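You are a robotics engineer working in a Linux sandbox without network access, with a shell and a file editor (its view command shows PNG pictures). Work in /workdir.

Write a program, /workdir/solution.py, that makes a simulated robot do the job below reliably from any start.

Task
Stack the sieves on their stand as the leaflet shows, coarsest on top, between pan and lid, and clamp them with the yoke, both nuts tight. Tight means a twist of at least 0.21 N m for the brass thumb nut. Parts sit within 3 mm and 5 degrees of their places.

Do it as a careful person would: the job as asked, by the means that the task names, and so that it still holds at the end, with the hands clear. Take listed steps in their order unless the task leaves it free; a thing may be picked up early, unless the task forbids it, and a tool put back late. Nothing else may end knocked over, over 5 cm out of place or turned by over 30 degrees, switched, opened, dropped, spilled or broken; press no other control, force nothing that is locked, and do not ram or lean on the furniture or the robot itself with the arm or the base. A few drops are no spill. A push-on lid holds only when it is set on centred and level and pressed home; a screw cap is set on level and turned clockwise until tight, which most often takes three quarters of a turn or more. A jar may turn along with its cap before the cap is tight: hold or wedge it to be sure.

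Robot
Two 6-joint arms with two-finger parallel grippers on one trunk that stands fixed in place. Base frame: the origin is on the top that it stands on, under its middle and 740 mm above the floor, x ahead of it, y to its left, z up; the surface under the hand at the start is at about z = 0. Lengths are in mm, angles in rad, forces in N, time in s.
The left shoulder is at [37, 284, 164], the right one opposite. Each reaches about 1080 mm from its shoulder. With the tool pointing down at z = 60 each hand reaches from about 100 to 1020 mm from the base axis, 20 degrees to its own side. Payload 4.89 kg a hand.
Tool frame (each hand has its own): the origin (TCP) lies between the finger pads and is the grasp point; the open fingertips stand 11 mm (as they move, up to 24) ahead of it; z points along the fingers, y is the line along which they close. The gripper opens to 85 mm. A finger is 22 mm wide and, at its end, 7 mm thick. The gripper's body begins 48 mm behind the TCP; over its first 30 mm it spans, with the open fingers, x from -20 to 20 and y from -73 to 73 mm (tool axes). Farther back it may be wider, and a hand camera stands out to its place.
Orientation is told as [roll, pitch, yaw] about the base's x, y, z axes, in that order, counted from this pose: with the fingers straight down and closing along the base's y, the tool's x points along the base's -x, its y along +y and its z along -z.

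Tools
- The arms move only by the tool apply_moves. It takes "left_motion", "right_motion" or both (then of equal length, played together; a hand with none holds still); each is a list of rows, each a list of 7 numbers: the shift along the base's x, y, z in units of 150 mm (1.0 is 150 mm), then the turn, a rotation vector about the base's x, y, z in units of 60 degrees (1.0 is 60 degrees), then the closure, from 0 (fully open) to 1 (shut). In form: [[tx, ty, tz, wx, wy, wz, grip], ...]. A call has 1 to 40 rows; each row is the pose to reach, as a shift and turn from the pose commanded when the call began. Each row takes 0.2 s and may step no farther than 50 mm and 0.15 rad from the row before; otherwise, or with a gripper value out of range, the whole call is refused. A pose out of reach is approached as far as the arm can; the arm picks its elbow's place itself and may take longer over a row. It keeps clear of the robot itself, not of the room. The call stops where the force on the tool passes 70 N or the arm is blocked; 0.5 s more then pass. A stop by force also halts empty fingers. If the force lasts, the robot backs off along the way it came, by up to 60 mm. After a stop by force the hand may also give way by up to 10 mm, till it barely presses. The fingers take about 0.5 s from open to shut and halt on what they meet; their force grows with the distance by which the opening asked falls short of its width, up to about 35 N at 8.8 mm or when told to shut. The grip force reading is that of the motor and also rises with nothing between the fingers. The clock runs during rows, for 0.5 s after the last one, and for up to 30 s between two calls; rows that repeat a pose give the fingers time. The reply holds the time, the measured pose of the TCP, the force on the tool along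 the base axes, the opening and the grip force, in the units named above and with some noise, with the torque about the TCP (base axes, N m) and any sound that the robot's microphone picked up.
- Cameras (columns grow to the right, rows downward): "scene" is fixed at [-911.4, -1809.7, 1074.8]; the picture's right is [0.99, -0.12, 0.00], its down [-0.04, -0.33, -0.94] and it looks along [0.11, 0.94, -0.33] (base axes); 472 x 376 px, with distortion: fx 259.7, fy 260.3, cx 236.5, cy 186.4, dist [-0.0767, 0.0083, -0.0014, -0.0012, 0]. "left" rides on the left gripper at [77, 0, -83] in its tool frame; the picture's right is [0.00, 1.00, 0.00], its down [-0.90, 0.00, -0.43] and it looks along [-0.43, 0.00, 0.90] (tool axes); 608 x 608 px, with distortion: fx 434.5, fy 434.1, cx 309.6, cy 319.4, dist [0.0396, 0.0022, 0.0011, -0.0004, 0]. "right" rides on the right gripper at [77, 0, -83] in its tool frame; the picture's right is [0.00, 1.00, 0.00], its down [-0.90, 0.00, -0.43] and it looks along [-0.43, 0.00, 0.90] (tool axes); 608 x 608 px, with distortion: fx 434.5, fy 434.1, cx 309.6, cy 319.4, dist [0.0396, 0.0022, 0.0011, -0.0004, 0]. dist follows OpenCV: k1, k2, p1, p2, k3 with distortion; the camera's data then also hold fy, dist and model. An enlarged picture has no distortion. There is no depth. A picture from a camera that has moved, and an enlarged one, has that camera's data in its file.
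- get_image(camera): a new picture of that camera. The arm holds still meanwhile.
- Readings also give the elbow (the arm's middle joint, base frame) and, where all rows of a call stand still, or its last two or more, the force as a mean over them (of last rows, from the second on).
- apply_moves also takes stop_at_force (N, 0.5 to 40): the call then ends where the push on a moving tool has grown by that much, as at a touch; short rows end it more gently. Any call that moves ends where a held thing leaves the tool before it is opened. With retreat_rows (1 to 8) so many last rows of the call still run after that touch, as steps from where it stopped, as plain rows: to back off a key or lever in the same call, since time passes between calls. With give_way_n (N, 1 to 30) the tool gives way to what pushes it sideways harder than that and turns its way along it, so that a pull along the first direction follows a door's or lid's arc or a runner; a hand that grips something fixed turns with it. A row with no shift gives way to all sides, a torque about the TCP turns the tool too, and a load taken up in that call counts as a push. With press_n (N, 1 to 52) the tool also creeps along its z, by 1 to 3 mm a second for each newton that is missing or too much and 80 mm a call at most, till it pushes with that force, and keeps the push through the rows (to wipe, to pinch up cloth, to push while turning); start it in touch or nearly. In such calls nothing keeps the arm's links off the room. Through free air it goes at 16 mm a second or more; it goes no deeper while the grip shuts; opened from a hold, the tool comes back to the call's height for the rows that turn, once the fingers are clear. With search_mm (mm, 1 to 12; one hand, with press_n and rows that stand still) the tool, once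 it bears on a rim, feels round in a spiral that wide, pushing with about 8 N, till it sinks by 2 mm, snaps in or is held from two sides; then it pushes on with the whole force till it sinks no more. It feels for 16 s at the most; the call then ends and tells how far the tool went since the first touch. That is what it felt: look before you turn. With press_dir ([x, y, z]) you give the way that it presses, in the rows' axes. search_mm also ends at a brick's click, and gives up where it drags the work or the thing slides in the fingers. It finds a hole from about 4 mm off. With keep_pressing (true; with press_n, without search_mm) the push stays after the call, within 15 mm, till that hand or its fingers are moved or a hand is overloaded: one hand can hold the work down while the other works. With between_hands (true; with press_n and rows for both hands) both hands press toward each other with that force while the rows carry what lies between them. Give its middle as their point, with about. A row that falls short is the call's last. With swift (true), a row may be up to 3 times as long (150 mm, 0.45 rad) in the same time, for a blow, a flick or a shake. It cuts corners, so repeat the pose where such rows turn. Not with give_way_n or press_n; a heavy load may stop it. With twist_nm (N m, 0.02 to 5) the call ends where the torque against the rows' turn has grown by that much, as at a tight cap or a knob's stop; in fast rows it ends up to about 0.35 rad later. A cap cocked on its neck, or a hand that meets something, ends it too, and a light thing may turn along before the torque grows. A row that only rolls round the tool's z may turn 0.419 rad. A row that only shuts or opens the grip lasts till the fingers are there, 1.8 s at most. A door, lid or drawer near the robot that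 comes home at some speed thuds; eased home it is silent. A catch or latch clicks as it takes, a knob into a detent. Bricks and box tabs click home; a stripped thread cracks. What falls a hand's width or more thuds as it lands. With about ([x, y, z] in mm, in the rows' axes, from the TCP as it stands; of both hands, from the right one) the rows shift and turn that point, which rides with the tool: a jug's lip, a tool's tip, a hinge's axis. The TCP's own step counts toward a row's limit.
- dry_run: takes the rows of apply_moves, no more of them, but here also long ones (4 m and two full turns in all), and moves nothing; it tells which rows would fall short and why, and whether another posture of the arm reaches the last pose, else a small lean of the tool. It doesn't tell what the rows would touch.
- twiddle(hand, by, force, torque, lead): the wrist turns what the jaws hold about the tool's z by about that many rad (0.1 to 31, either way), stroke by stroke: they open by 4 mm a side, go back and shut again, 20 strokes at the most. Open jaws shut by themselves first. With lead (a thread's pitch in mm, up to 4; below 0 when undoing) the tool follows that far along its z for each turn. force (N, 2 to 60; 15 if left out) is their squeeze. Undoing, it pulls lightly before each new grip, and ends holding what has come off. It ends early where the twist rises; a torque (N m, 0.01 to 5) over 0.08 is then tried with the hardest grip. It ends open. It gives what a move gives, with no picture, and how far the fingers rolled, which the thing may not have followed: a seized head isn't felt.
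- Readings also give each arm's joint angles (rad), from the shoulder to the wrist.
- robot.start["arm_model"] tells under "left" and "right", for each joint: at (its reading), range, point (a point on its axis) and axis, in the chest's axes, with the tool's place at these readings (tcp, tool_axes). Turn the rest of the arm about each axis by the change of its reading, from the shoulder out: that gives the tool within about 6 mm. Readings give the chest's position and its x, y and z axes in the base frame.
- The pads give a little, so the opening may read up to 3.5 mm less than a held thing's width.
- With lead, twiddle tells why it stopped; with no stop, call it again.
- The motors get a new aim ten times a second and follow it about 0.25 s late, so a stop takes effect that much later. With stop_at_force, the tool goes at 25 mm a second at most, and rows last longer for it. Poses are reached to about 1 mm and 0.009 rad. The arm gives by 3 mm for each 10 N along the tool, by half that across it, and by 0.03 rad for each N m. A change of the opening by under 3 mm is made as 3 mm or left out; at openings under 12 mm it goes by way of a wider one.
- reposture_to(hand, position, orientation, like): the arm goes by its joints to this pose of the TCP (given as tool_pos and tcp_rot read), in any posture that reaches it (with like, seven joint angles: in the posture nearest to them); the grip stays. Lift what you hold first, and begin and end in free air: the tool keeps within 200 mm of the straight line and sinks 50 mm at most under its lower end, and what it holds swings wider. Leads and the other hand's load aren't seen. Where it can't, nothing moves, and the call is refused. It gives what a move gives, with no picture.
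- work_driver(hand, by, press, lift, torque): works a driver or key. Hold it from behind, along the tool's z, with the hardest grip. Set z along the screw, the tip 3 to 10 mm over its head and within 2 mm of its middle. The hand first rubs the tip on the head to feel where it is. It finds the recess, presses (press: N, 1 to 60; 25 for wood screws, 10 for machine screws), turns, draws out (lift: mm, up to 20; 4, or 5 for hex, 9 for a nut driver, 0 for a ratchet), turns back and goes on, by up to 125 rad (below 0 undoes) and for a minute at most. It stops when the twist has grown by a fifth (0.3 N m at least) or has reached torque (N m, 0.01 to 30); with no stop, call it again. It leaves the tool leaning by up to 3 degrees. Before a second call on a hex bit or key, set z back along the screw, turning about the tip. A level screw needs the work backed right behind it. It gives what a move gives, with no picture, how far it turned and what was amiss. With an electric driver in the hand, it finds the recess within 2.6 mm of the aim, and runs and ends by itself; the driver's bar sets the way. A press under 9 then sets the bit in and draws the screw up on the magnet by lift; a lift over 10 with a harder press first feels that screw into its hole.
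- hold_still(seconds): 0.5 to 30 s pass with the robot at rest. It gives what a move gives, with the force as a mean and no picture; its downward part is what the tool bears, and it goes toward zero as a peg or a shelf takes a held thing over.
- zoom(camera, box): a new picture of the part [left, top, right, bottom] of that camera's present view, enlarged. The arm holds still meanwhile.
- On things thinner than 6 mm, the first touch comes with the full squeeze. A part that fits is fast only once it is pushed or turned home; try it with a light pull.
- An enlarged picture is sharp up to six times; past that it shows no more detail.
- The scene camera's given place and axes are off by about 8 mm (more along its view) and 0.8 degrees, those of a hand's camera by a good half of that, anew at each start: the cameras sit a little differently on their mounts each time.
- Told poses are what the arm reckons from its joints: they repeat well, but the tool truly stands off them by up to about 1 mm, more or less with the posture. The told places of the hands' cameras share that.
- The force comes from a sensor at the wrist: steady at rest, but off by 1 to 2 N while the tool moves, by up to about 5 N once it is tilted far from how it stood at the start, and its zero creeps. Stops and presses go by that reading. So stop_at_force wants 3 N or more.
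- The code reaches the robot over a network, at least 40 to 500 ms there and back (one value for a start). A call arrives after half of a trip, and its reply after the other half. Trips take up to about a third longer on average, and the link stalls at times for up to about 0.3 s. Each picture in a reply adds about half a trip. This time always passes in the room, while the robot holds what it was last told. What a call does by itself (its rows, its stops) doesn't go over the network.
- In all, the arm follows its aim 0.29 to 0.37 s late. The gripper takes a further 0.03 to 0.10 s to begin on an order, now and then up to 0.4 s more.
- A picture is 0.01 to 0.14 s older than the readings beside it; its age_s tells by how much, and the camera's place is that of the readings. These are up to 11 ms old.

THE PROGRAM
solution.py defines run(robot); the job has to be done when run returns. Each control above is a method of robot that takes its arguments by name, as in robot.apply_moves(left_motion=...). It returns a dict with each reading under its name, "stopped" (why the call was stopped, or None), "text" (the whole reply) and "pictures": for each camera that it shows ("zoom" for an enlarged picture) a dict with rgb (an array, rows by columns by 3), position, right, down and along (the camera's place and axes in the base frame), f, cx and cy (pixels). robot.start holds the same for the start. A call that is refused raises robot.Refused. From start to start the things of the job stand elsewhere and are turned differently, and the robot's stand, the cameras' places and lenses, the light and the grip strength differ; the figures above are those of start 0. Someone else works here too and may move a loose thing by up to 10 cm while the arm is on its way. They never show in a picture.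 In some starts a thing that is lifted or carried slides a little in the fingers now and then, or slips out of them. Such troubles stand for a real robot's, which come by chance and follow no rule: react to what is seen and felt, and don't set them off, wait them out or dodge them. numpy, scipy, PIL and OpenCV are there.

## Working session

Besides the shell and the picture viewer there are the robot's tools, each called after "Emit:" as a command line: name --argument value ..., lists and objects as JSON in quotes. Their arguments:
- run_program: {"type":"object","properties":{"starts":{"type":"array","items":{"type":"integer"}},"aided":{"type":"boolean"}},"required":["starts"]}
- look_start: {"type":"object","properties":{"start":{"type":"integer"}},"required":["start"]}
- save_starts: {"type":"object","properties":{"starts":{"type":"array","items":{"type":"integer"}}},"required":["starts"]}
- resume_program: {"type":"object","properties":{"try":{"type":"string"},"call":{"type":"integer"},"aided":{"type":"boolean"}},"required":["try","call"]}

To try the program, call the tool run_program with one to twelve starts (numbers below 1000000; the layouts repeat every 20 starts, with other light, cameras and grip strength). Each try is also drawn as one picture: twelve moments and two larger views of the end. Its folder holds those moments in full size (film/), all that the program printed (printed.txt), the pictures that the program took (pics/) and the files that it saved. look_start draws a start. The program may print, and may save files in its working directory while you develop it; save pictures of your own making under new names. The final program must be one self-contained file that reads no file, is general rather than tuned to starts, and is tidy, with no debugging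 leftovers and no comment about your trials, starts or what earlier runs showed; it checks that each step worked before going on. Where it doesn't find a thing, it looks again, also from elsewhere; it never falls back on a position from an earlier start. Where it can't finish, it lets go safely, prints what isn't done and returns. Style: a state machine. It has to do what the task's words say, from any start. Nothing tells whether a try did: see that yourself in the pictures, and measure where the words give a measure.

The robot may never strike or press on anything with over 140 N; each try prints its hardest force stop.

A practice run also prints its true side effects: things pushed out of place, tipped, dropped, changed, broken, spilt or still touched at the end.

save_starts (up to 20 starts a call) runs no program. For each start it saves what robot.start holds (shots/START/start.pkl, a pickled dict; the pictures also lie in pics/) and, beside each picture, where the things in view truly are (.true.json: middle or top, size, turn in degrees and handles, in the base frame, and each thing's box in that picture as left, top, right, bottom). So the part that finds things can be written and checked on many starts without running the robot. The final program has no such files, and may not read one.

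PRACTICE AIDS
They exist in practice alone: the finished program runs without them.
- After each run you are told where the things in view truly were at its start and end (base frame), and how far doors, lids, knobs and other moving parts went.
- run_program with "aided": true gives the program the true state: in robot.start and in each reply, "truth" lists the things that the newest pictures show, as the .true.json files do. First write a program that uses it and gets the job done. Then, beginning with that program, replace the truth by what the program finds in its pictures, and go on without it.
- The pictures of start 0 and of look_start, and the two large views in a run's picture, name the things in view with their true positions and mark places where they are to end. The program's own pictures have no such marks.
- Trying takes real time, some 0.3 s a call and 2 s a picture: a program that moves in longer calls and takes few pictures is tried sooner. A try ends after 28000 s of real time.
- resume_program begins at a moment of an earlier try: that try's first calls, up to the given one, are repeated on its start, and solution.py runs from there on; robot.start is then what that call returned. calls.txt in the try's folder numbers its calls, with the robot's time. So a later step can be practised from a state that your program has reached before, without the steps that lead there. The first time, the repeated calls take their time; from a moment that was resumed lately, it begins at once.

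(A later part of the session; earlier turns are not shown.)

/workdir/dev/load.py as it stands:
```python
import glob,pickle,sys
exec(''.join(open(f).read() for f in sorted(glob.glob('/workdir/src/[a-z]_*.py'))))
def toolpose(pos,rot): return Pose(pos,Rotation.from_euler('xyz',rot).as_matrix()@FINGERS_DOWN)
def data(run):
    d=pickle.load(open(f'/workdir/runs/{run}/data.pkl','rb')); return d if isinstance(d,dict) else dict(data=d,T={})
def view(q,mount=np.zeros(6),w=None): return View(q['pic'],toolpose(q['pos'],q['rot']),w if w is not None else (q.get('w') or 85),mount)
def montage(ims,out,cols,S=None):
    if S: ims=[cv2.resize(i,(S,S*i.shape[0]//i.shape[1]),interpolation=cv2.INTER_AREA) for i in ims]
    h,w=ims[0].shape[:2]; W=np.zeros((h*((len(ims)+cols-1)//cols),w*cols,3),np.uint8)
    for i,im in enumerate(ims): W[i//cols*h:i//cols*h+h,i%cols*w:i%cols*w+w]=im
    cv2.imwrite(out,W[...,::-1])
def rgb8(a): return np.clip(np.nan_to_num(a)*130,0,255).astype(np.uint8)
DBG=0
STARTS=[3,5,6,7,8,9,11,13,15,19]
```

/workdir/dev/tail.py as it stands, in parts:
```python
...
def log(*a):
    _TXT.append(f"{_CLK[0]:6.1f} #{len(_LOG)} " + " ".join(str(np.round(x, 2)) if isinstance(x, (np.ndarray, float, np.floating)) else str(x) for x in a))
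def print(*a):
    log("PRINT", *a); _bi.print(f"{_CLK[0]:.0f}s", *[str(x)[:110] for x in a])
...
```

```bash
cd /workdir && sed -n 1,290p src/g_job.py
```

```text
# ---------------------------------------------------------------- the job

HOVER = 38.0            # height of the last look over the grip
TIGHT = 0.30            # N m asked of each nut, with a margin over the 0.21 that counts as tight
LEAFLET_FOOT = 215.0    # the leaflet leans back from about this far behind the stand
TRIES_PER_PART = 10
MOST_SETBACKS = 50
SEAT_TRIALS = [(0, 0), (1.5, 0), (-1.5, 0), (0, 1.5), (0, -1.5), (2, 2), (-2, 2), (-2, -2), (2, -2), (0, 0)]


class GiveUp(Exception):
    """The job can't be finished."""


class Job:
    """A state machine: each state is a method that does one step, checks it, and returns the next state."""

    def __init__(self, robot):
        self.robot = robot
        self.hands = [Hand(robot, "right"), Hand(robot, "left")]
        self.hand = self.hands[0]       # the hand at work
        self.parts = make_parts()
        self.done = 0                   # how many parts are in their places
        self.tight = False
        self.spots = []                 # flat places where parts have stood
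        self.plan = None
        self.source = None              # where the part was taken from
        self.held = None                # the part's pose in the tool's frame, as last seen
        self.gripped = None             # the same when it was gripped
        self.trim = np.zeros(3)         # correction of the aim for the present part

    def run(self):
        state, setbacks = self.survey, 0
        while state:
            try:
                state = state()
            except (Setback, self.robot.Refused) as trouble:
                print(f"{state.__name__}: {trouble}")
                setbacks += 1
                if state == self.finish:
                    break
                state = self.recover if setbacks < MOST_SETBACKS else self.finish
            except GiveUp as trouble:
                print(trouble)
                state = self.finish
        missing = [part.name for part in self.waiting] + ["tightening the nuts"] * (not self.tight)
        print("Not done: " + ", ".join(missing) if missing else "The stack is built and clamped.")

    # ---- what is known

    @property
    def part(self):
        return self.parts[self.done]

    @property
    def placed(self):
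        return self.parts[:self.done]

    @property
    def waiting(self):
        return self.parts[self.done:]

    @property
    def neighbours(self):
        """The waiting parts other than the present one whose places are known."""
        return [part for part in self.waiting[1:] if part.pose]

    def use(self, hand):
        for other in self.hands:
            if other is not hand:
                other.park()
        self.hand = hand
        return hand

    def hands_for(self, point):
        """Both hands, the one on point's side of the stand first."""
        return self.hands if point[1] < self.hand.stand.p[1] + 60 else self.hands[::-1]

    def stack_top(self):
        """The height of the highest flat face on the stand."""
        return max([BASE_TOP] + [part.seat.p[2] + part.top for part in self.placed if not part.on_thread])

    def obstacles(self, hand):
        """Points on everything but the present part that the hand could run into."""
        rods = [ring_points(4, z, 4) + rod for rod in RODS for z in np.arange(ROD_TOP, BASE_TOP, -8)]
        base = grid([0, 0, BASE_TOP], BASE_SIZE / 2 + 1, 10)
        built = [part.seat(part.hull()) for part in self.placed]
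        return np.vstack([hand.stand(np.vstack(rods + [base] + built))]
                         + [part.pose(part.hull()) for part in self.neighbours])

    def leaflet(self):
        """Points that fence off the leaflet."""
        wall = [[LEAFLET_FOOT + 0.2 * z, y, z] for y in range(-400, 401, 20) for z in range(0, 281, 20)]
        return self.hand.stand.p + wall

    def stand_is_there(self, view):
        known = self.hand.stand
        for part in self.placed:
            view.hide((known @ part.seat)(part.hull()))
        seen = sight_base(view, known, 0)
        return seen and apart(seen.p, known.p) < 2.5 and angle_between(seen, known) < rad(1)

    def look_at(self, part, pose):
        """A picture in which to measure the part that is at about this pose."""
        view = self.hand.look()
        if isinstance(part, Nut):
            view.mend_glare(pose(part.skin))
        return view

    def spot(self, view, part, centre, reach):
        """The part within reach of centre and at about its height, made sure of in an enlarged picture; or None."""
        places, stand = grid(centre, reach, part.grain), self.hand.stand.p
        rays = np.linspace(places, view.camera.p, 25)
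        behind_stack = ((apart(rays, stand) < RIM) & (rays[..., 2] < self.stack_top() - 14)).any(0)
        places = places[~behind_stack & (places[:, 0] < stand[0] + LEAFLET_FOOT + 10)]
        for rough in sorted(islice(likely_poses(view, part, places), 4), key=lambda pose: apart(pose.p, centre)):
            pose = sight_part(self.hand.close_up(part, rough.p), part, rough.p, 16)
            afloat = pose and pose.tilt > TIPPED and pose.p[2] > 60 and apart(pose.p, stand) > RIM
            if pose and not afloat:
                return pose
        return None

    # ---- getting to know the place

    def survey(self):
        """Looks for the stand, with either hand and from several places."""
        for hand in self.hands:
            hand.move(raised(hand.pose, 420))
        for x, y in ((290, 240), (330, 20), (260, -100), (420, 100), (420, -100)):
            for hand in self.hands[::-1]:
                self.use(hand).travel(upright([x, y * hand.side, 420], 0))
                stand = sight_stand(hand.look())
                if stand:
                    for each in self.hands:
                        each.stand, each.mount, each.calibrated = stand, np.zeros(6), False
                    return self.calibrate
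        raise GiveUp("The stand is nowhere to be seen.")

    def calibrate(self):
        """Finds how a camera sits on its hand: it looks straight down both rods, turned differently each time."""
        hand = self.use(next(hand for hand in self.hands[::-1] if not hand.calibrated))
        near, far = sorted(RODS + ROD_TOP * UP, key=lambda tip: -hand.side * hand.stand(tip)[1])
        sightings = []
        for tip, yaw, height in ((near, 0, 290), (near, -90, 265), (far, 0, 290), (far, 90, 265)):
            hand.travel(hand.camera_over(hand.stand(tip), hand.stand.yaw + np.pi + rad(yaw) * hand.side, height))
            view = hand.look()
            ring, share = fit(view, RING, home_in(view, RING, hand.stand, 30, 3), [5, 5, 10, 0, 0, 0], 2)
            if share < 0.5:
                raise Setback("the stand's ring isn't where it was")
            sightings.append((view.told, view.camera.inverse()(ring(RING_TOP * UP)), RING_TOP * UP, 0.7))
            hand.mount, hand.stand, miss = solve_mount(sightings, hand.stand)
            view = hand.zoom(hand.stand(tip), 20)
            seen = sight_rod(view, ROD_ON_BASE, hand.stand(tip), 16)
            if seen is not None:
                sightings.append((view.told, view.camera.inverse()(seen), tip, 0.0))
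                hand.mount, hand.stand, miss = solve_mount(sightings, hand.stand)
        if len(sightings) < 7 or miss > 1.5:
            raise Setback(f"the {hand.name} camera's views of the stand disagree")
        hand.calibrated = True
        return self.take_stock

    def take_stock(self):
        """Notes the parts that lie on this hand's side."""
        hand = self.hand
        hand.travel(upright(hand.stand.p + [-15, 240 * hand.side, 400], 0))
        view = hand.look()
        for part in self.waiting:
            part.pose = part.pose or self.spot(view, part, hand.stand.p + [40, 300 * hand.side, part.rest], (200, 260))
            if part.pose and isinstance(part, Nut):
                view.hide(part.pose(part.hull()))
        self.spots = [part.pose.p for part in self.parts if part.pose and isinstance(part, Dish)]
        return self.next_part if all(hand.calibrated for hand in self.hands) else self.calibrate

    # ---- one part after the other

    def next_part(self):
        if not self.waiting:
            return self.tighten
        self.part.tries += 1
        if self.part.tries > TRIES_PER_PART:
            raise GiveUp(f"The {self.part.name} won't go into its place.")
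        return self.run_down if self.part.on_thread else self.find

    def find(self):
        """Looks for the part where it was last seen, then all over the table."""
        part, stand = self.part, self.hand.stand.p
        last = [part.pose.p] if part.pose else []
        sweep = [stand + [x, y, 0] for x in (20, 160, -110) for y in (0, 170, -170, 340, -340, 500, -500)]
        glimpse = None
        for place in last + sorted(sweep, key=lambda p: apart(p, (last + [stand])[0])):
            pose = self.look_for(part, place)
            if pose and apart(pose.p, place) > 45:
                glimpse, pose = pose, self.look_for(part, pose.p)
            if pose:
                break
        part.pose = pose or glimpse
        if not part.pose:
            raise GiveUp(f"The {part.name} is nowhere to be seen.")
        return self.recheck

    def look_for(self, part, place):
        """Looks down at place for the part, on the table, on other parts and on the stand."""
        hand = self.use(self.hands_for(place)[0])
        if not hand.face(place, np.pi, part.look_from):
            return None
        view = hand.look()
        for nut in self.placed:
            if nut.on_thread:
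                view.hide(nut.pose(nut.hull()))
        below = place * [1, 1, 0]
        for centre, reach in ((below + max(place[2], part.rest) * UP, 40), (below + part.rest * UP, 220),
                              (below + 25 * UP, 220), (hand.stand.p + (self.stack_top() - 4) * UP, 100)):
            pose = self.spot(view, part, centre, reach)
            if pose:
                view.hide(pose(part.hull()))
                self.note_neighbours(view, pose)
                return pose
        return None

    def note_neighbours(self, view, pose):
        """Follows the parts near pose, in case they were moved."""
        for part in self.neighbours:
            if apart(part.pose.p, pose.p) < 250 and view.within(part.pose.p):
                seen, share = fit_sideways(view, part, part.pose)
                if share < 0.6 * part.agreement or apart(seen.p, part.pose.p) > 4:
                    mistaken = isinstance(part, Nut) and apart(part.pose.p, pose.p) < 20
                    part.pose = self.spot(view, part, part.pose.p, 110) or (None if mistaken else part.pose)

    def recheck(self):
        """After a setback, makes sure of the stand's place and that the top of the stack still sits right."""
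        if self.part.tries > 1:
            self.follow_stand()
            clear = apart(self.part.pose.p, self.hand.stand.p) > 125
            flaw = clear and self.placed and not self.placed[-1].on_thread and self.flaw(self.placed[-1], 1.0)
            if flaw:
                self.done -= 1
                raise Setback(flaw)
        return self.read_label if self.part.labelled else self.choose_grip

    def follow_stand(self):
        """Looks at the stand; if it was moved, notes its new place."""
        hand = self.hand
        for side in (0, 0.8, -0.8):
            if hand.face(hand.stand.p, hand.stand.yaw + side, 130):
                view = hand.look()
                if self.stand_is_there(view):
                    return
                rough = home_in(view, BASE, hand.stand, 120, 6).p
                stand = sight_base(view, Pose.level(rough, best_yaw(view, BASE, rough)), 20)
                if stand and apart(stand.p, hand.stand.p) > 4:
                    change = stand @ hand.stand.inverse()
                    for each in self.hands:
                        each.stand = change @ each.stand
                    return

    def read_label(self):
        """Goes round the sieve till a label shows; of its two, which are opposite, the nearer is to face the front."""
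        part, shows = self.part, False
        hand = self.use(self.hands_for(part.pose.p)[0])
        for side in rad([180, 135, -135, 90, -90, 0]):
            if hand.face(part.pose.p, side, 140):
                view = hand.close_up(part, part.pose.p)
                pose = sight_part(view, part, part.pose.p, 12)
                shows = shows or pose is not None
                turned = pose and sight_label(view, pose)
                if turned:
                    part.pose = turned @ Pose.level([0, 0, 0], np.pi * (turned.R[:, 0] @ hand.stand.R[:, 0] < 0))
                    return self.choose_grip
        if not shows:
            raise Setback(f"the {part.name} doesn't show where it stood")
        print(f"The label of the {part.name} doesn't show.")
        return self.choose_grip

    def choose_grip(self):
        """Picks the best way to the part's seat that is in reach; failing that, one to a spot on a tray."""
        part = self.part
        for choice in self.choices():
            for plan in sorted(choice, key=lambda plan: plan.cost)[:20]:
                pick = part.pose @ plan.pick @ plan.grip
                place = (plan.spare or plan.hand.stand @ part.seat) @ plan.place @ plan.grip
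                over_pick, over_place = raised(pick, SAFE_HEIGHT), raised(place, SAFE_HEIGHT)
                if plan.hand.can_reach(over_pick, pick.shifted(-2 * UP), over_pick, over_place, place):
                    self.plan = plan
                    part.grips_tried.append(pick)
                    return self.approach
        raise Setback(f"no grip on the {part.name} is in reach")

    def choices(self):
```

```bash
cd /workdir && sed -n 290,560p src/g_job.py; cat dev/tail.py
```

```text
    def choices(self):
        """Sets of plans for the part, the preferred ones first."""
        part, leaflet = self.part, self.leaflet()
        hands = self.hands_for(part.pose.p)
        spots = [part.pose.p] * bool(part.labelled and part.pose.p[2] < part.rest + 3)
        spots = list(filter(self.is_free, spots + sorted(self.spots, key=lambda p: apart(p, part.pose.p))))[:3]
        if part.tipped:
            for hand in hands:
                yield turning_plans(hand, part, spots, self.obstacles(hand), leaflet)
            return
        for hand in hands:
            yield plans(hand, part, None, self.obstacles(hand), leaflet)
        for spot in spots:
            spare = Pose.level(spot, self.hand.stand.yaw + part.seat.yaw)
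            yield plans(hands[0], part, spare, self.obstacles(hands[0]), leaflet)

    def is_free(self, spot):
        room = min(self.part.radius, RIM) + 8
        return all(apart(part.pose(part.hull()), spot).min() > room for part in self.neighbours)

    def approach(self):
        """Hovers over the grip and looks once more."""
        part, plan = self.part, self.plan
        hand = self.use(plan.hand)
        hand.opening = part.opening
        hand.travel((part.pose @ plan.pick @ plan.grip).shifted(HOVER * UP))
        pose = sight_again(self.look_at(part, part.pose), part)
        if not pose:
            raise Setback(f"the {part.name} isn't where it was")
        part.pose = pose
        self.source = pose @ plan.pick
        return self.grip

    def grip(self):
        part, hand = self.part, self.hand
        goal = self.source @ self.plan.grip
        hand.settle(goal.shifted((HOVER - 8) * UP), 0.7)
        hand.lower(goal.p[2], 8, step=5)
        if hand.pose.p[2] > goal.p[2] + 3.5:
            raise Setback(f"the fingers didn't get down to the {part.name}")
        hand.set_opening(0)
        if not self.holds():
            raise Setback(f"the fingers closed to {hand.width} mm, not on the {part.name}")
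        pose = self.source
        if not part.tipped:
            pose, share = fit_sideways(self.look_at(part, pose), part, pose)
            if share < 0.5 * part.agreement:
                raise Setback(f"the {part.name} doesn't show between the fingers")
        self.gripped = self.held = hand.pose.inverse() @ pose
        return self.set_aside if self.plan.spare else self.carry

    def holds(self):
        return self.hand.opening == 0 and abs(self.hand.width - self.part.width) < 2.5

    def check_hold(self):
        """Measures how the part has slid since it was gripped; too much is a setback. Returns the picture."""
        part, hand = self.part, self.hand
        view = self.look_at(part, hand.pose @ self.held)
        if not self.holds():
            raise Setback(f"the {part.name} has slipped from its grip")
        seen = sight_held(view, part, hand.pose, self.gripped)
        if not seen and part.tries < 4:
            raise Setback(f"the {part.name} doesn't show as it was gripped")
        self.held = seen or self.held
        if angle_between(self.held, self.gripped) > rad(12) or np.linalg.norm(self.held.p - self.gripped.p) > 9:
            raise Setback(f"the {part.name} has slid too far in the fingers")
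        return view

    def landing(self, above=0.0):
        """The tool's pose with the part set into its place, or that far above it."""
        seat = self.hand.stand @ self.part.seat @ self.plan.place
        return seat.shifted(self.trim + (self.part.thread + above) * UP) @ self.held.inverse()

    def carry(self):
        """Brings the part over the stand and makes sure that the stand is still there."""
        part, hand = self.part, self.hand
        self.trim = self.placed[-1].drift / 2 if self.placed and not part.on_rods else np.zeros(3)
        hand.move(hand.pose.shifted(30 * UP), 10)
        hand.travel(raised(self.landing(), SAFE_HEIGHT), 30)
        view = self.check_hold()
        view.hide((hand.pose @ self.held)(part.hull()))
        there = self.trim_to_rod() if part.on_rods else self.stand_is_there(view)
        if not there and part.tries < 3:
            raise Setback("the stand doesn't show where it was")
        return self.aim

    def trim_to_rod(self):
        """Corrects the aim by a close look at the rod's tip; tells whether it showed."""
        part, hand = self.part, self.hand
        above = self.landing(part.entry + 12)
        tips = hand.stand(RODS + ROD_TOP * UP)
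        if isinstance(part, Yoke):
            tip, aside = tips[(tips @ above.R[:, 0]).argmax()], 30 * hand.stand.R[:, 0]
        else:
            tip = tips[apart(tips, above.p).argmin()]
            aside = (tip - hand.camera(above).p) * [1, 1, 0]
        hand.move(above.shifted(aside), 20)
        seen = sight_rod(hand.zoom(tip, 14), ROD_TIP, tip, 3)
        if seen is not None:
            self.trim = seen - tip
        return seen is not None

    def aim(self):
        """Brings the part to just over its seat and looks once more how it is held."""
        self.hand.move(self.landing(self.part.entry + 12), 20)
        self.check_hold()
        return self.seat

    def seat(self):
        """Lowers the part till it bears; if it has caught on an edge, tries a little to each side.

        It is home where it bears at the height of its seat, or well under the edge that it caught on.
        """
        part, hand = self.part, self.hand
        bottom, edge = self.landing().p[2], 4.0
        for x, y in SEAT_TRIALS[:1] if part.on_rods else SEAT_TRIALS:
            hand.settle(self.landing(part.entry + edge + 2).shifted([x, y, 0]), 0.35 if part.on_rods else 0.5)
            if not hand.lower(bottom - 7, 6 if part.on_rods else 4, step=2):
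                raise Setback(f"nothing bears the {part.name}")
            if part.on_rods and hand.pose.p[2] > bottom + 3.3:
                hand.feel_in()
            elif isinstance(part, Pan) and hand.pose.p[2] > bottom + 1.5:
                hand.ease_in()
            if not self.holds():
                raise Setback(f"the {part.name} has slipped from its grip")
            height = hand.pose.p[2] - bottom
            if part.thread and height < -5:
                raise Setback(f"the {part.name} doesn't catch on its thread")
            if height < max(3.3, min(edge - 4.5, 8)):
                self.let_go()
                return self.run_down if isinstance(part, Nut) else self.inspect
            edge = max(edge, height)
        raise Setback(f"the {part.name} doesn't go home")

    def let_go(self):
        self.part.pose = self.hand.pose @ self.held @ self.plan.pick.inverse()
        self.held = None
        self.hand.set_opening(self.part.opening)
        if not self.part.on_rods:
            self.hand.rise()

    def inspect(self):
        """Looks whether the part sits right; if not, it is taken up again."""
        flaw = self.flaw(self.part, 0.75 if self.part.tries < 4 else 1.0)
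        if flaw:
            raise Setback(flaw)
        self.done += 1
        return self.next_part

    def flaw(self, part, leeway):
        """What is wrong with the way the part sits, given this share of 3 mm and 5 degrees; None if nothing is."""
        hand = self.hand
        due = hand.stand @ part.seat
        hand.rise()
        for side in (0, 0.5, -0.5):
            if hand.face(due.p, hand.stand.yaw + side, 130 if part.labelled else 60):
                view = hand.close_up(part, due.p)
                pose = sight_part(view, part, due.p, 12)
                if pose:
                    break
        else:
            return f"the {part.name} doesn't show in its place"
        turned = part.labelled and sight_label(view, pose)
        if part.labelled and not turned and leeway < 1:
            return f"the label of the {part.name} doesn't face the front"
        angle = max(pose.tilt, angle_between(turned, due) if turned else 0)
        if apart(pose.p, due.p) > 3 * leeway or abs(pose.p[2] - due.p[2]) > 3 or angle > rad(5) * leeway:
            distance = np.linalg.norm(pose.p - due.p)
            return f"the {part.name} sits {distance:.1f} mm and {np.degrees(angle):.0f} degrees off"
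        part.drift = (pose.p - due.p) * [1, 1, 0]
        return None

    def set_aside(self):
        """Sets the part down on a flat spot, to be taken anew."""
        self.hand.move(self.hand.pose.shifted(45 * UP), 10)
        if not self.bring_down(self.plan.spare @ self.plan.place):
            raise Setback(f"something is in the way of the {self.part.name}")
        self.let_go()
        return self.next_part

    def bring_down(self, pose):
        """Lowers the held part toward pose till it bears; tells whether it got there."""
        hand = self.hand
        goal = pose @ self.held.inverse()
        if apart(goal.p, hand.pose.p) > 5 or angle_between(goal, hand.pose) > 0.1:
            hand.travel(goal.shifted(45 * UP), 30)
        elif hand.pose.p[2] > goal.p[2] + 45:
            hand.move(goal.shifted(45 * UP), 30)
        hand.lower(goal.p[2] - 10, 5)
        return hand.pose.p[2] < goal.p[2] + 12

    def empty_hand(self):
        if self.held and self.holds():
            self.bring_down(self.source)
            self.let_go()
        self.held = None
        if self.hand.opening == 0:
            self.hand.set_opening(min(self.hand.width + 16, WIDE_OPEN))
        self.hand.rise()

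    def recover(self):
        """Puts back whatever is in the hand and starts on the part afresh."""
        self.empty_hand()
        return self.next_part if all(hand.calibrated for hand in self.hands) else self.survey

    # ---- the nuts

    def over_nut(self, nut):
        """Puts the open fingers round a nut on its rod; returns how high it is over its seat, or None if not seen."""
        hand = self.hand
        goal = Pose(nut.pose.p) @ next(nut.grips())[0]
        goal = upright(goal.p - 2.5 * UP, hand.bearing(goal)[0])
        hand.opening = nut.opening
        if apart(hand.pose.p, goal.p) > 15 or hand.pose.p[2] > goal.p[2] + 30:
            hand.travel(goal.shifted(25 * UP))
        hand.settle(goal, 0.5)
        return sight_nut_height(self.look_at(nut, nut.pose), nut, np.r_[nut.pose.p[:2], nut.seat.p[2]])

    def run_down(self):
        """Runs the nut down to just above the yoke, so that neither nut tips it."""
        nut, hand = self.part, self.hand
        height = self.over_nut(nut)
        if not nut.on_thread:
            if height is None or height > nut.thread + 4:
                raise Setback(f"the {nut.name} doesn't show on its thread")
            nut.on_thread, height = True, nut.thread
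        left = 2 * np.pi * ((height or 0) - 0.7) / THREAD_PITCH
        while left > 0.5:
            rolled, snug = hand.screw(min(left, 16), 0.08)
            left = 0 if snug else left - max(rolled, 1)
        nut.pose.p[2] = nut.seat.p[2]
        height = self.over_nut(nut)
        if height is not None and height > 3:
            nut.pose.p[2] += height
            raise Setback(f"the {nut.name} is still {height:.1f} mm up its rod")
        self.done += 1
        return self.next_part

    def tighten(self):
        """Takes the nuts in turn, first snug, then tight; the last round shows that both hold the torque."""
        first, second = self.parts[-2:]
        for nut, torque in ((second, 0.1), (first, 0.2), (second, TIGHT), (first, TIGHT), (second, TIGHT)):
            height = self.over_nut(nut)
            if height is not None and height > 4:
                raise GiveUp(f"The {nut.name} doesn't come down on the yoke.")
            if not any(self.hand.screw(12, min(torque, most))[1] for most in (TIGHT, TIGHT, 0.24)):
                raise GiveUp(f"The {nut.name} doesn't get tight.")
        self.tight = True
        return self.finish

    def finish(self):
        """Lets go of everything and takes the hands away."""
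        self.empty_hand()
        for hand in self.hands:
            hand.park()
        return None


def run(robot):
    Job(robot).run()


# ======== development wrapper
import pickle as _pk, io as _io, sys as _sys, traceback as _tb, time as _tm, builtins as _bi
_LOG = []; _TXT = []; _TRUTH = {}; _CLK = [0]; _NOTES = []; _NOW = {}
_pp = lambda p: p and (p.p.copy(), p.R.copy())
def log(*a):
    _TXT.append(f"{_CLK[0]:6.1f} #{len(_LOG)} " + " ".join(str(np.round(x, 2)) if isinstance(x, (np.ndarray, float, np.floating)) else str(x) for x in a))
def print(*a):
    log("PRINT", *a); _bi.print(f"{_CLK[0]:.0f}s", *[str(x)[:110] for x in a])
class _Proxy:
    def __init__(s, r): s.r = r; s.start = r.start; s.Refused = r.Refused
    def __getattr__(s, n):
        def call(**k):
            rep = getattr(s.r, n)(**k); _CLK[0] = rep.get("clock", _CLK[0])
            keep = dict(rep); keep["pictures"] = {c: {**p, "rgb": cv2.imencode(".png", p["rgb"])[1]} for c, p in rep.get("pictures", {}).items()}
            _LOG.append((n, k, keep))
            j = _NOW.get("job")
            _NOTES.append(j and dict(state=_NOW["state"], done=j.done+10-len(j.parts), hand=j.hand.name, mount=j.hand.mount.copy(), stand=_pp(j.hand.stand), held=_pp(j.held), gripped=_pp(j.gripped), pose=_pp(j.parts[min(j.done, len(j.parts)-1)].pose)))
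            if rep.get("truth") and n not in ("dry_run",): _TRUTH["now"] = rep["truth"]
            if n in ("twiddle",) or rep.get("stopped") or "search_mm" in k:
                h = k.get("hand") or ("left" if "left_motion" in k else "right")
                log("  ", n, {a: b for a, b in k.items() if "motion" not in a}, rep.get("stopped"), rep.get(h + "_tool_pos"), "F", rep.get(h + "_force"), "w", rep.get(h + "_width"),
                    [l for l in rep["text"].split("\n") if not l.startswith(("left", "right", "chest", "clock", "stopped"))])
            return rep
        return call
def _truth(name):
    key = "nut" if "nut" in name else name
    return [(t["centre"], t["yaw"], t["tilt"]) for t in _TRUTH.get("now", []) if key in t["name"] and "leaflet" not in t["name"]]
def _desc(p): return "None" if p is None else f"{np.round(p.p, 1)} yaw {np.degrees(p.yaw):.1f} tilt {np.degrees(p.tilt):.1f}"
def _wrap(name):
    f = getattr(Job, name)
    def g(s, *a):
        part = s.parts[min(s.done, len(s.parts)-1)]; t = _tm.process_time(); _NOW.update(job=s, state=name)
        try:
            return f(s, *a)
        finally:
            x = ""
            if name in ("find", "read_label", "approach"): x = _desc(part.pose)
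            if name == "calibrate": x = [(np.round(h.mount * [1, 1, 1, 1e3, 1e3, 1e3], 1).tolist(), _desc(h.stand)) for h in s.hands], _truth("stand")
            if name == "take_stock": x = [(p.name, p.pose and np.round(p.pose.p).tolist()) for p in s.parts]
            if name == "inspect": x = f"drift {np.round(part.drift, 2)}"
            if name == "choose_grip" and s.plan: x = f"{s.plan.hand.name} cost {s.plan.cost:.1f} pick {np.degrees(s.plan.pick.yaw):.0f} lean {np.degrees(Pose(R=s.plan.grip.R @ FINGERS_DOWN).tilt):.0f} spare {_desc(s.plan.spare)}"
            if name in ("grip", "carry", "aim") and s.held: x = f"held {np.round(s.held.p - s.plan.grip.inverse().p, 1)} {np.round(np.degrees(rotvec(s.held.R @ s.plan.grip.R)), 1)} at {_desc(s.hand.pose @ s.held)} w {s.hand.width}" + (f" off {np.round(s.trim,2)}" if name == "aim" else "")
            log(name.upper(), part.name, x, "T", _truth(part.name), f"cpu {_tm.process_time() - t:.1f}")
    g.__name__ = name
    setattr(Job, name, g)
for _n in "survey calibrate take_stock find recheck read_label choose_grip approach grip carry aim seat inspect set_aside recover run_down tighten finish".split(): _wrap(_n)
def _spy(name, fmt):
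    f = globals()[name]
    def g(*a):
        r = f(*a); log("    ." + name, fmt(r, *a)); return r
    globals()[name] = g
_spy("sight_held", lambda r, v, p, t, h: None if r is None else f"{np.round(r.p - h.p, 2)} {np.round(np.degrees(rotvec(r.R @ h.R.T)), 1)}")
_spy("sight_base", lambda r, v, n, *a: None if r is None else f"{np.round(r.p - n.p, 2)} {np.degrees(wrap(r.yaw - n.yaw)):.2f}")
_spy("sight_nut_height", lambda r, *a: r)
_spy("sight_part", lambda r, v, p, n, *a: f"{p.name} near {np.round(n)} {_desc(r)}")
_spy("sight_rod", lambda r, v, m, n, *a: None if r is None else np.round(r - n, 2))
_spy("solve_mount", lambda r, *a: f"{np.round(r[0] * [1,1,1,1e3,1e3,1e3], 1)} miss {r[2]:.2f}")
_spy("sight_label", lambda r, *a: _desc(r))
def run(robot):
    try:
        if "_EXPERIMENT" in globals(): _EXPERIMENT(_Proxy(robot))
        else: Job(_Proxy(robot)).run()
    except Exception:
        print(_tb.format_exc()[-100:]); log(_tb.format_exc())
    open("log.txt", "w").write("\n".join(_TXT) + "\n"); _pk.dump(dict(start=robot.start, calls=_LOG, notes=_NOTES), open("calls.pkl", "wb"))
```

```bash
cd /workdir && cat dev/evb.py; cat dev/t61.py; ls -la dev/black.pkl; ls; ls tries 2>/dev/null | tail -30
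```

```text
exec(open('/workdir/dev/cl.py').read())
D=pickle.load(open('/workdir/dev/black.pkl','rb'))
def evaluate(part,states,verbose=True,every=1):
    rng=np.random.default_rng(0); E={}
    for d in D[::every]:
        st=d['st']
        if st not in states: continue
        tool=Pose(*d['tool']); v=View({**d['pic'],'rgb':cv2.imdecode(d['pic']['rgb'],1)},tool,d['w'],d['mount']); tp=d['tp']; t=d['t']; sh=0
        if st in('carry','aim'):
            # start from a held pose that is right to within the truth's rounding
            h=sight_held(v,part,tool,Pose(*d['gripped'])); p=h and tool@h
            sh=p and fit_sideways(v,part,p)[1]
        elif st=='approach':
            p,sh=measure(v,part,home_in(v,part.outline,Pose(*d['pose']),8,2))
        elif st=='grip':
            p,sh=fit_sideways(v,part,Pose(*d['pose']))
        else:
            p=sight_part(v,part,tp+rng.uniform(-5,5,3)*[1,1,.8],14); sh=p and fit_sideways(v,part,p)[1]
        e=p and np.r_[p(part.height/2*UP)-t['centre'],np.degrees(p.tilt)-t['tilt']]
        if p:
            ray=(tp-v.camera.p)*[1,1,0]; ray/=np.linalg.norm(ray)
            e=np.r_[e[:3]@ray,e[:3]@np.cross(UP,ray),e[2:]]
        bad=p is None or np.hypot(*e[:2])>3 or abs(e[2])>2.5 or abs(e[3])>3
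        E.setdefault((st,'high' if tp[2]>100 else 'tray'),[]).append((e,sh,bad))
        if bad and verbose: print('  ',d['name'],d['i'],st,None if p is None else np.round(e,1),'tilt',t['tilt'],sh and round(sh,2))
    for k,e in sorted(E.items()):
        g=np.array([x[0] for x in e if x[0] is not None]); s=[x[1] for x in e if x[0] is not None]
        print(k,'n',len(e),'bad',sum(x[2] for x in e),'mean',np.round(g.mean(0),1),'sd',np.round(g.std(0),2),'rms xy',np.round(np.sqrt((g[:,:2]**2).sum(1).mean()),2),'share min/med',np.round([min(s),np.median(s)],2))
if __name__=='__main__':
    evaluate(make_parts()[5],sys.argv[1].split(','))
exec(open('/workdir/dev/evb.py').read().split("if __name__")[0])
D=[d for d in D if d['name']!='016_start101']
def variant(k):
    part=make_parts()[5]
    if k=='A': part.outline=part.outline+Outline.circle(RIM,WALL_HEIGHT,8.0,[-5,-5,0])
    if k=='B': part.outline=part.outline+Outline.circle(RIM,WALL_HEIGHT,8.0,[-12,-12,0])
    if k=='C': part.outline=part.outline+Outline.circle(RIM,WALL_HEIGHT,8.0,[-12,-4,0],0.5,count=144)
    return part
for k in sys.argv[2:]:
    print('==',k); evaluate(variant(k),sys.argv[1].split(','),False)
-rw-r--r-- 1 agent agent 313481242 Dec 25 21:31 dev/black.pkl
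dev
pics
runs
shots
solution.py
src
start0
```

```bash
cd /workdir && ls runs | tail -70 | tr '\n' ' '; echo; grep -h "GRIP .* sieve" runs/02[4-7]_*/log.txt | grep -v CHOOSE | head -20 | cut -c1-200; cat dev/cl.py
```

```text
015_start22 016_start100 016_start101 016_start102 016_start104 016_start105 016_start109 017_start103 017_start106 017_start107 017_start108 017_start110 017_start111 017_start112 017_start113 017_start114 017_start115 017_start116 017_start117 018_start106 018_start107 019_start106 019_start107 019_start116 020_start107 020_start111 020_start116 021_start118 021_start119 021_start120 021_start121 021_start122 021_start123 021_start124 021_start125 021_start126 021_start127 021_start128 021_start129 022_start125 023_start126 024_start128 025_start125 025_start130 025_start131 025_start132 025_start133 025_start134 025_start135 025_start136 025_start137 025_start138 025_start139 025_start145 026_start133 026_start145 026_start153 026_start165 027_start140 027_start141 027_start142 027_start143 027_start144 027_start145 027_start146 027_start147 027_start148 027_start149 027_start150 027_start153 
 257.3 #189 GRIP blue sieve held [ 1.  -0.2 -0.3] [-0.1  0.1 -0.3] at [443.6 255.7   3. ] yaw 150.0 tilt 0.0 w 4.0 T [([443.0, 254.0, 22.0], -119.0, 0)] cpu 0.1
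 301.6 #224 GRIP green sieve held [0.6 0.6 0.4] [ 0.1 -0.   0.2] at [ 463.1 -303.2    3.7] yaw 168.0 tilt 0.0 w 4.0 T [([464.0, -302.0, 22.0], -103.0, 0)] cpu 0.2
 339.8 #253 GRIP yellow sieve held [0.9 0.4 0.1] [ 0.  -0.2 -0.1] at [302.1 120.3   3.1] yaw -176.0 tilt 0.0 w 4.0 T [([301.0, 119.0, 22.0], -86.0, 0)] cpu 0.1
 373.3 #281 GRIP red sieve held [ 1.6  0.8 -0.8] [-0.2 -0.2 -0.3] at [441.  120.8   3.5] yaw -135.0 tilt 0.0 w 4.0 T [([441.0, 119.0, 22.0], -68.0, 0)] cpu 0.2
 411.3 #313 GRIP black sieve held [ 0.1  3.  -0. ] [-0.2 -0.  -0.1] at [303.7 258.4   4.1] yaw 62.0 tilt 0.0 w 3.6 T [([303.0, 256.0, 22.0], -52.0, 0)] cpu 0.2
 453.4 #345 GRIP black sieve held [ 1.2  2.4 -0.3] [ 0.1  0.3 -0.2] at [297.9 -90.2 160.9] yaw 144.0 tilt 0.0 w 4.0 T [([301.0, -90.0, 176.0], -92.0, 0)] cpu 0.5
 197.3 #119 GRIP blue sieve held [ 0.5  0.  -0.2] [-0.   0.1 -0.1] at [438.  303.3   3.7] yaw 150.0 tilt 0.0 w 4.1 T [([438.0, 303.0, 22.0], -120.0, 0)] cpu 0.2
 246.4 #149 GRIP green sieve held [ 0.8  1.7 -0.3] [-0.2  0.2  0.2] at [ 457.1 -237.2    3.7] yaw 166.0 tilt 0.0 w 4.1 T [([459.0, -237.0, 22.0], -104.0, 0)] cpu 0.2
 291.7 #178 GRIP yellow sieve held [ 0.2  0.2 -0.2] [0.  0.1 0.3] at [298.1 167.4   3.5] yaw -176.0 tilt 0.0 w 4.1 T [([298.0, 167.0, 22.0], -86.0, 0)] cpu 0.2
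 333.1 #207 GRIP red sieve held [ 0.4 -0.2 -0.1] [0.1 0.2 0.1] at [437.2 167.6   3.7] yaw -135.0 tilt 0.0 w 3.7 T [([437.0, 167.0, 22.0], -69.0, 0)] cpu 0.1
 373.6 #235 GRIP black sieve held [ 0.1  1.  -0.3] [0.2 0.1 0.4] at [298.  303.8   4.4] yaw 74.0 tilt 0.0 w 4.1 T [([298.0, 303.0, 22.0], -51.0, 0)] cpu 0.3
 166.3 #113 GRIP blue sieve held [ 0.  -1.   0.1] [-0.1 -0.2  0.2] at [440.9 317.6   3.6] yaw 150.0 tilt 0.0 w 4.0 T [([442.0, 317.0, 22.0], -120.0, 0)] cpu 0.2
 211.3 #143 GRIP green sieve held [-0.2 -0.1  0. ] [-0.2  0.   0. ] at [ 462.8 -247.5    4.1] yaw 167.0 tilt 0.0 w 4.0 T [([462.0, -247.0, 22.0], -103.0, 0)] cpu 0.2
 253.2 #172 GRIP yellow sieve held [ 1.  -0.9  0.2] [ 0.3  0.1 -0.1] at [299.8 181.8   3.9] yaw -176.0 tilt 0.0 w 4.0 T [([300.0, 181.0, 22.0], -87.0, 0)] cpu 0.1
 297.9 #207 GRIP yellow sieve held [-0.1 -1.2  0.1] [0.  0.3 0.2] at [320.6 -32.3 104. ] yaw -9.0 tilt 0.0 w 4.0 T [([319.0, -33.0, 122.0], -99.0, 0)] cpu 0.1
 340.1 #241 GRIP red sieve held [ 1.6 -0.4 -0.2] [-0.1  0.2  0.1] at [438.9 181.5   4.1] yaw -135.0 tilt 0.0 w 3.5 T [([440.0, 180.0, 22.0], -68.0, 0)] cpu 0.2
 376.1 #269 GRIP black sieve held [0.6 1.  0.8] [-0.1 -0.  -0. ] at [301.4 319.3   4.4] yaw 73.0 tilt 0.0 w 4.0 T [([302.0, 318.0, 22.0], -53.0, 0)] cpu 0.3
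 424.6 #303 GRIP black sieve held [0.1 0.  0.2] [-0.2  0.   0.1] at [320.1 -30.5 158.6] yaw 140.0 tilt 0.0 w 4.0 T [([320.0, -31.0, 176.0], -94.0, 0)] cpu 0.3
 166.0 #115 GRIP blue sieve held [ 0.3 -1.5  0.1] [ 0.1 -0.   0. ] at [435.5 304.9   4.2] yaw 150.0 tilt 0.0 w 4.0 T [([436.0, 304.0, 22.0], -119.0, 0)] cpu 0.2
 230.2 #166 GRIP green sieve held [-0.1  0.9  0.6] [ 0.  -0.4 -0.4] at [ 426.2 -260.4    4.1] yaw 166.0 tilt 0.0 w 4.0 T [([425.0, -260.0, 22.0], -104.0, 0)] cpu 0.2
exec(open('/workdir/dev/load.py').read())
import re
class Run:
    def __init__(s,name):
        s.name=name
        d=pickle.load(open(f'/workdir/runs/{name}/calls.pkl','rb')); s.start=d['start']; s.calls=d['calls']; s.notes=d.get('notes',[])
        s.log=open(f'/workdir/runs/{name}/log.txt').read().split('\n')
    def pic(s,i):
        n,k,r=s.calls[i]; c,p=next(iter(r['pictures'].items())); return k['camera'],{**p,'rgb':cv2.imdecode(p['rgb'],1)}
    def state(s,i,h):
        for n,k,r in s.calls[i::-1]:
            if h+'_tool_pos' in r: return toolpose(r[h+'_tool_pos'],r[h+'_tcp_rot']),r[h+'_width']
    def view(s,i,mount=np.zeros(6)):
        h,p=s.pic(i); t,w=s.state(i,h); return View(p,t,w,np.array(mount,float))
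    def truth(s,i,key):
        return [t for t in s.calls[i][2].get('truth',[]) if key in t['name']]
    def pics(s,a=0,b=None): return [i for i,(n,k,r) in enumerate(s.calls) if n in('get_image','zoom') and i>=a and (b is None or i<b)]
def draw(im,v,outline,pose,col=(255,0,255),S=1):
    pts,ok=outline.edge(pose.inverse()(v.camera.p))
    for u,w in v.project(pose(pts[ok]))*S+(S-1)/2:
        if 0<=u<im.shape[1]-1 and 0<=w<im.shape[0]-1: im[int(round(w)),int(round(u))]=col
    return im
def _note(s,i):
    n=dict(s.notes[i])
    for k in ('stand','held','gripped','pose'): n[k]=n[k] and Pose(*n[k])
    return n
Run.note=_note
Run.nview=lambda s,i: s.view(i,s.notes[i]['mount'])
def tpose(R,i,name,height):
    t=R.truth(i,name); t=[x for x in t if 'tray' not in x['name']]
    return t and (np.array(t[0]['centre'],float)-height/2*UP, t[0]['tilt'])
```

```bash
cd /workdir && cat > dev/t62.py <<'EOF'
import re,glob,numpy as np
rows={}
for f in sorted(glob.glob('/workdir/runs/02[1-7]_*/log.txt')):
    for l in open(f):
        m=re.search(r' (GRIP|CARRY|AIM) (\w+)( sieve)? held \[([^\]]*)\] \[([^\]]*)\]',l)
        if m and m[2] in('pan','blue','green','yellow','red','black'):
            p=np.array(m[4].split(),float); r=np.array(m[5].split(),float)
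            k='black' if m[2]=='black' else 'pan' if m[2]=='pan' else 'colour'
            rows.setdefault((k,m[1]),[]).append(np.r_[p,r])
for k,v in sorted(rows.items()):
    v=np.array(v); still=np.abs(v[:,4])<1.2
    w=v[still]
    print(k,len(v),'still',still.sum(),'mean',np.round(w[:,:3].mean(0),2),'sd',np.round(w[:,:3].std(0),2),'|y| mean',np.round(np.abs(w[:,1]).mean(),2),'p95',np.round(np.percentile(np.abs(w[:,:3]),95,axis=0),1))
EOF
python3 dev/t62.py; grep -h "black" runs/027_start144/log.txt | cut -c1-220 | head -90
```

```text
('black', 'AIM') 45 still 45 mean [-0.2   0.27  0.2 ] sd [1.07 1.86 0.6 ] |y| mean 1.58 p95 [2.1 3.2 1. ]
('black', 'CARRY') 45 still 45 mean [-0.17  0.46  0.16] sd [1.03 2.02 0.78] |y| mean 1.77 p95 [1.8 3.6 0.9]
('black', 'GRIP') 45 still 45 mean [0.2  0.41 0.08] sd [0.8  1.29 0.41] |y| mean 1.14 p95 [1.5 2.4 0.9]
('colour', 'AIM') 170 still 170 mean [ 0.19 -0.41  0.41] sd [0.7  0.9  1.38] |y| mean 0.79 p95 [1.5 1.9 3.6]
('colour', 'CARRY') 171 still 171 mean [ 0.13 -0.31  0.42] sd [0.69 0.89 1.25] |y| mean 0.79 p95 [1.5 1.6 3.3]
('colour', 'GRIP') 171 still 171 mean [ 0.12 -0.3   0.05] sd [0.64 0.91 0.38] |y| mean 0.79 p95 [1.4 1.7 0.7]
('pan', 'AIM') 53 still 53 mean [0.57 0.5  0.12] sd [1.18 0.77 1.33] |y| mean 0.79 p95 [2.2 1.5 1. ]
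('pan', 'CARRY') 53 still 52 mean [0.34 0.41 0.32] sd [0.99 0.77 1.63] |y| mean 0.78 p95 [2.  1.3 2. ]
('pan', 'GRIP') 53 still 53 mean [ 0.11  0.46 -0.03] sd [1.11 0.79 0.42] |y| mean 0.74 p95 [1.9 1.7 0.8]
  33.7 #31     .sight_part black sieve near [296. 304.   4.] [295.7 302.5   7.3] yaw 0.0 tilt 0.0
  33.7 #42 TAKE_STOCK pan [('pan', None), ('blue sieve', [436.0, 303.0, 4.0]), ('green sieve', None), ('yellow sieve', [297.0, 167.0, 1.0]), ('red sieve', [436.0, 167.0, 3.0]), ('black sieve', [296.0, 302.0, 7.0]), ('lid
 100.2 #69 TAKE_STOCK pan [('pan', [329.0, -247.0, 5.0]), ('blue sieve', [436.0, 303.0, 4.0]), ('green sieve', [463.0, -247.0, 4.0]), ('yellow sieve', [297.0, 167.0, 1.0]), ('red sieve', [436.0, 167.0, 3.0]), ('black sie
 433.1 #285     .sight_part black sieve near [295. 304.   7.] [295.2 303.6   6. ] yaw 0.0 tilt 0.0
 433.1 #285 FIND black sieve [295.2 303.6   6. ] yaw 0.0 tilt 0.0 T [([297.0, 303.0, 22.0], -52.0, 0)] cpu 2.0
 433.1 #285 RECHECK black sieve  T [([297.0, 303.0, 22.0], -52.0, 0)] cpu 0.0
 436.8 #288     .sight_part black sieve near [295. 304.   6.] [295.2 303.3   6.2] yaw 0.0 tilt 0.0
 436.8 #288 READ_LABEL black sieve [295.2 303.3   6.2] yaw -142.0 tilt 0.0 T [([297.0, 303.0, 22.0], -52.0, 0)] cpu 1.1
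 436.8 #289 CHOOSE_GRIP black sieve left cost 6.4 pick -144 lean 0 spare None T [([297.0, 303.0, 22.0], -52.0, 0)] cpu 1.1
 442.9 #292 APPROACH black sieve [296.  303.8   4.1] yaw -142.0 tilt 0.0 T [([297.0, 303.0, 22.0], -52.0, 0)] cpu 0.9
 448.3 #296 GRIP black sieve held [0.6 1.5 0.9] [-0.1 -0.  -0.5] at [295.8 305.9   4.1] yaw 74.0 tilt 0.0 w 4.0 T [([296.0, 305.0, 22.0], -53.0, 0)] cpu 0.4
 456.3 #300 CARRY black sieve held [0.2 1.  4.6] [-0.1 -0.  -0.5] at [305.4 -52.8 249.5] yaw 35.0 tilt 0.3 w 3.6 T [([306.0, -54.0, 266.0], -96.0, 0)] cpu 0.7
 458.9 #302 AIM black sieve held [2.2 4.  0.9] [-0.1 -0.  -0.5] at [307.7 -48.3 181.5] yaw 34.7 tilt 0.2 w 3.6 off [-0.02  0.12 -0.  ] T [([306.0, -53.0, 194.0], -96.0, 1)] cpu 0.8
 510.9 #338 SEAT black sieve  T [([307.0, -54.0, 176.0], -97.0, 0)] cpu 0.2
 513.3 #341     .sight_part black sieve near [306. -52. 158.] [305.5 -53.4 159.2] yaw 0.0 tilt 0.0
 513.3 #341 INSPECT black sieve drift [0. 0. 0.] T [([307.0, -54.0, 176.0], -97.0, 0)] cpu 1.1
 513.3 #341 PRINT inspect: the black sieve sits 1.8 mm and 6 degrees off
 513.3 #341 RECOVER black sieve  T [([307.0, -54.0, 176.0], -97.0, 0)] cpu 0.0
 521.8 #346     .sight_part black sieve near [301. -54. 163.] [308.5 -53.8 158.9] yaw 0.0 tilt 0.0
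 521.8 #346 FIND black sieve [308.5 -53.8 158.9] yaw 0.0 tilt 0.0 T [([307.0, -54.0, 176.0], -97.0, 0)] cpu 2.6
 526.0 #349 RECHECK black sieve  T [([307.0, -54.0, 176.0], -97.0, 0)] cpu 0.2
 527.6 #352     .sight_part black sieve near [308. -54. 159.] [308.3 -53.6 159.3] yaw 0.0 tilt 0.0
 527.6 #352 READ_LABEL black sieve [308.3 -53.6 159.3] yaw 173.0 tilt 0.0 T [([307.0, -54.0, 176.0], -97.0, 0)] cpu 1.0
 527.6 #353 CHOOSE_GRIP black sieve right cost 8.0 pick 144 lean 0 spare None T [([307.0, -54.0, 176.0], -97.0, 0)] cpu 1.2
 533.5 #356 APPROACH black sieve [309.8 -54.  158.7] yaw 173.0 tilt 0.0 T [([307.0, -54.0, 176.0], -97.0, 0)] cpu 0.7
 538.7 #360 GRIP black sieve held [-0.9 -2.1  0.4] [-0.1 -0.  -0.3] at [311.8 -54.5 158.7] yaw -43.0 tilt 0.0 w 4.0 T [([309.0, -54.0, 176.0], -98.0, 0)] cpu 0.3
 543.3 #364 CARRY black sieve held [-0.5 -2.9  0.4] [-0.1 -0.  -0.3] at [309.  -52.7 253.8] yaw -37.1 tilt 0.3 w 4.0 T [([306.0, -52.0, 270.0], -92.0, 0)] cpu 0.6
 545.8 #366 AIM black sieve held [-1.  -3.   0.4] [-0.1 -0.  -0.3] at [308.7 -52.2 178.1] yaw -37.1 tilt 0.3 w 4.0 off [-0.02  0.12 -0.  ] T [([305.0, -52.0, 195.0], -92.0, 0)] cpu 0.7
 595.5 #400 SEAT black sieve  T [([306.0, -51.0, 180.0], -93.0, 1)] cpu 0.1
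 595.5 #400 PRINT seat: the black sieve doesn't go home
 606.5 #406 RECOVER black sieve  T [([307.0, -53.0, 176.0], -98.0, 0)] cpu 0.0
 608.8 #410     .sight_part black sieve near [308. -53. 159.] [307.8 -53.1 159. ] yaw 0.0 tilt 0.0
 608.8 #410 FIND black sieve [307.8 -53.1 159. ] yaw 0.0 tilt 0.0 T [([307.0, -53.0, 176.0], -98.0, 0)] cpu 2.7
 613.2 #413 RECHECK black sieve  T [([307.0, -53.0, 176.0], -98.0, 0)] cpu 0.2
 614.8 #416     .sight_part black sieve near [308. -53. 159.] [307.7 -52.9 159. ] yaw 0.0 tilt 0.0
 614.8 #416 READ_LABEL black sieve [307.7 -52.9 159. ] yaw 172.0 tilt 0.0 T [([307.0, -53.0, 176.0], -98.0, 0)] cpu 0.6
 614.8 #417 CHOOSE_GRIP black sieve right cost 8.8 pick 12 lean 0 spare None T [([307.0, -53.0, 176.0], -98.0, 0)] cpu 1.4
 621.6 #420 APPROACH black sieve [306.9 -53.4 160.4] yaw 172.0 tilt 0.0 T [([307.0, -53.0, 176.0], -98.0, 0)] cpu 1.0
 627.1 #424 GRIP black sieve held [0.9 1.3 0.3] [ 0.3 -0.1 -0. ] at [305.5 -54.  160.4] yaw -176.0 tilt 0.0 w 3.6 T [([306.0, -54.0, 176.0], -99.0, 0)] cpu 0.4
 631.9 #428 CARRY black sieve held [1.4 2.4 0.3] [ 0.3 -0.1 -0. ] at [308.3 -52.6 253.2] yaw -169.5 tilt 0.2 w 3.6 T [([310.0, -52.0, 268.0], -93.0, 1)] cpu 0.6
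 634.3 #430 AIM black sieve held [0.6 0.5 2.6] [ 0.3 -0.1 -0. ] at [310.4 -50.7 175.9] yaw -169.0 tilt 0.2 w 3.6 off [-0.02  0.12 -0.  ] T [([310.0, -51.0, 193.0], -92.0, 1)] cpu 0.5
 641.4 #434 SEAT black sieve  T [([309.0, -52.0, 176.0], -92.0, 0)] cpu 0.0
 645.0 #437     .sight_part black sieve near [309. -52. 158.] [309.3 -52.  159.5] yaw 0.0 tilt 0.0
 645.0 #437 INSPECT black sieve drift [0.48 0.21 0.  ] T [([309.0, -52.0, 176.0], -92.0, 0)] cpu 1.1
 667.8 #460     .sight_part black sieve near [309. -52. 158.] [309.3 -52.1 159.4] yaw 0.0 tilt 0.0
```

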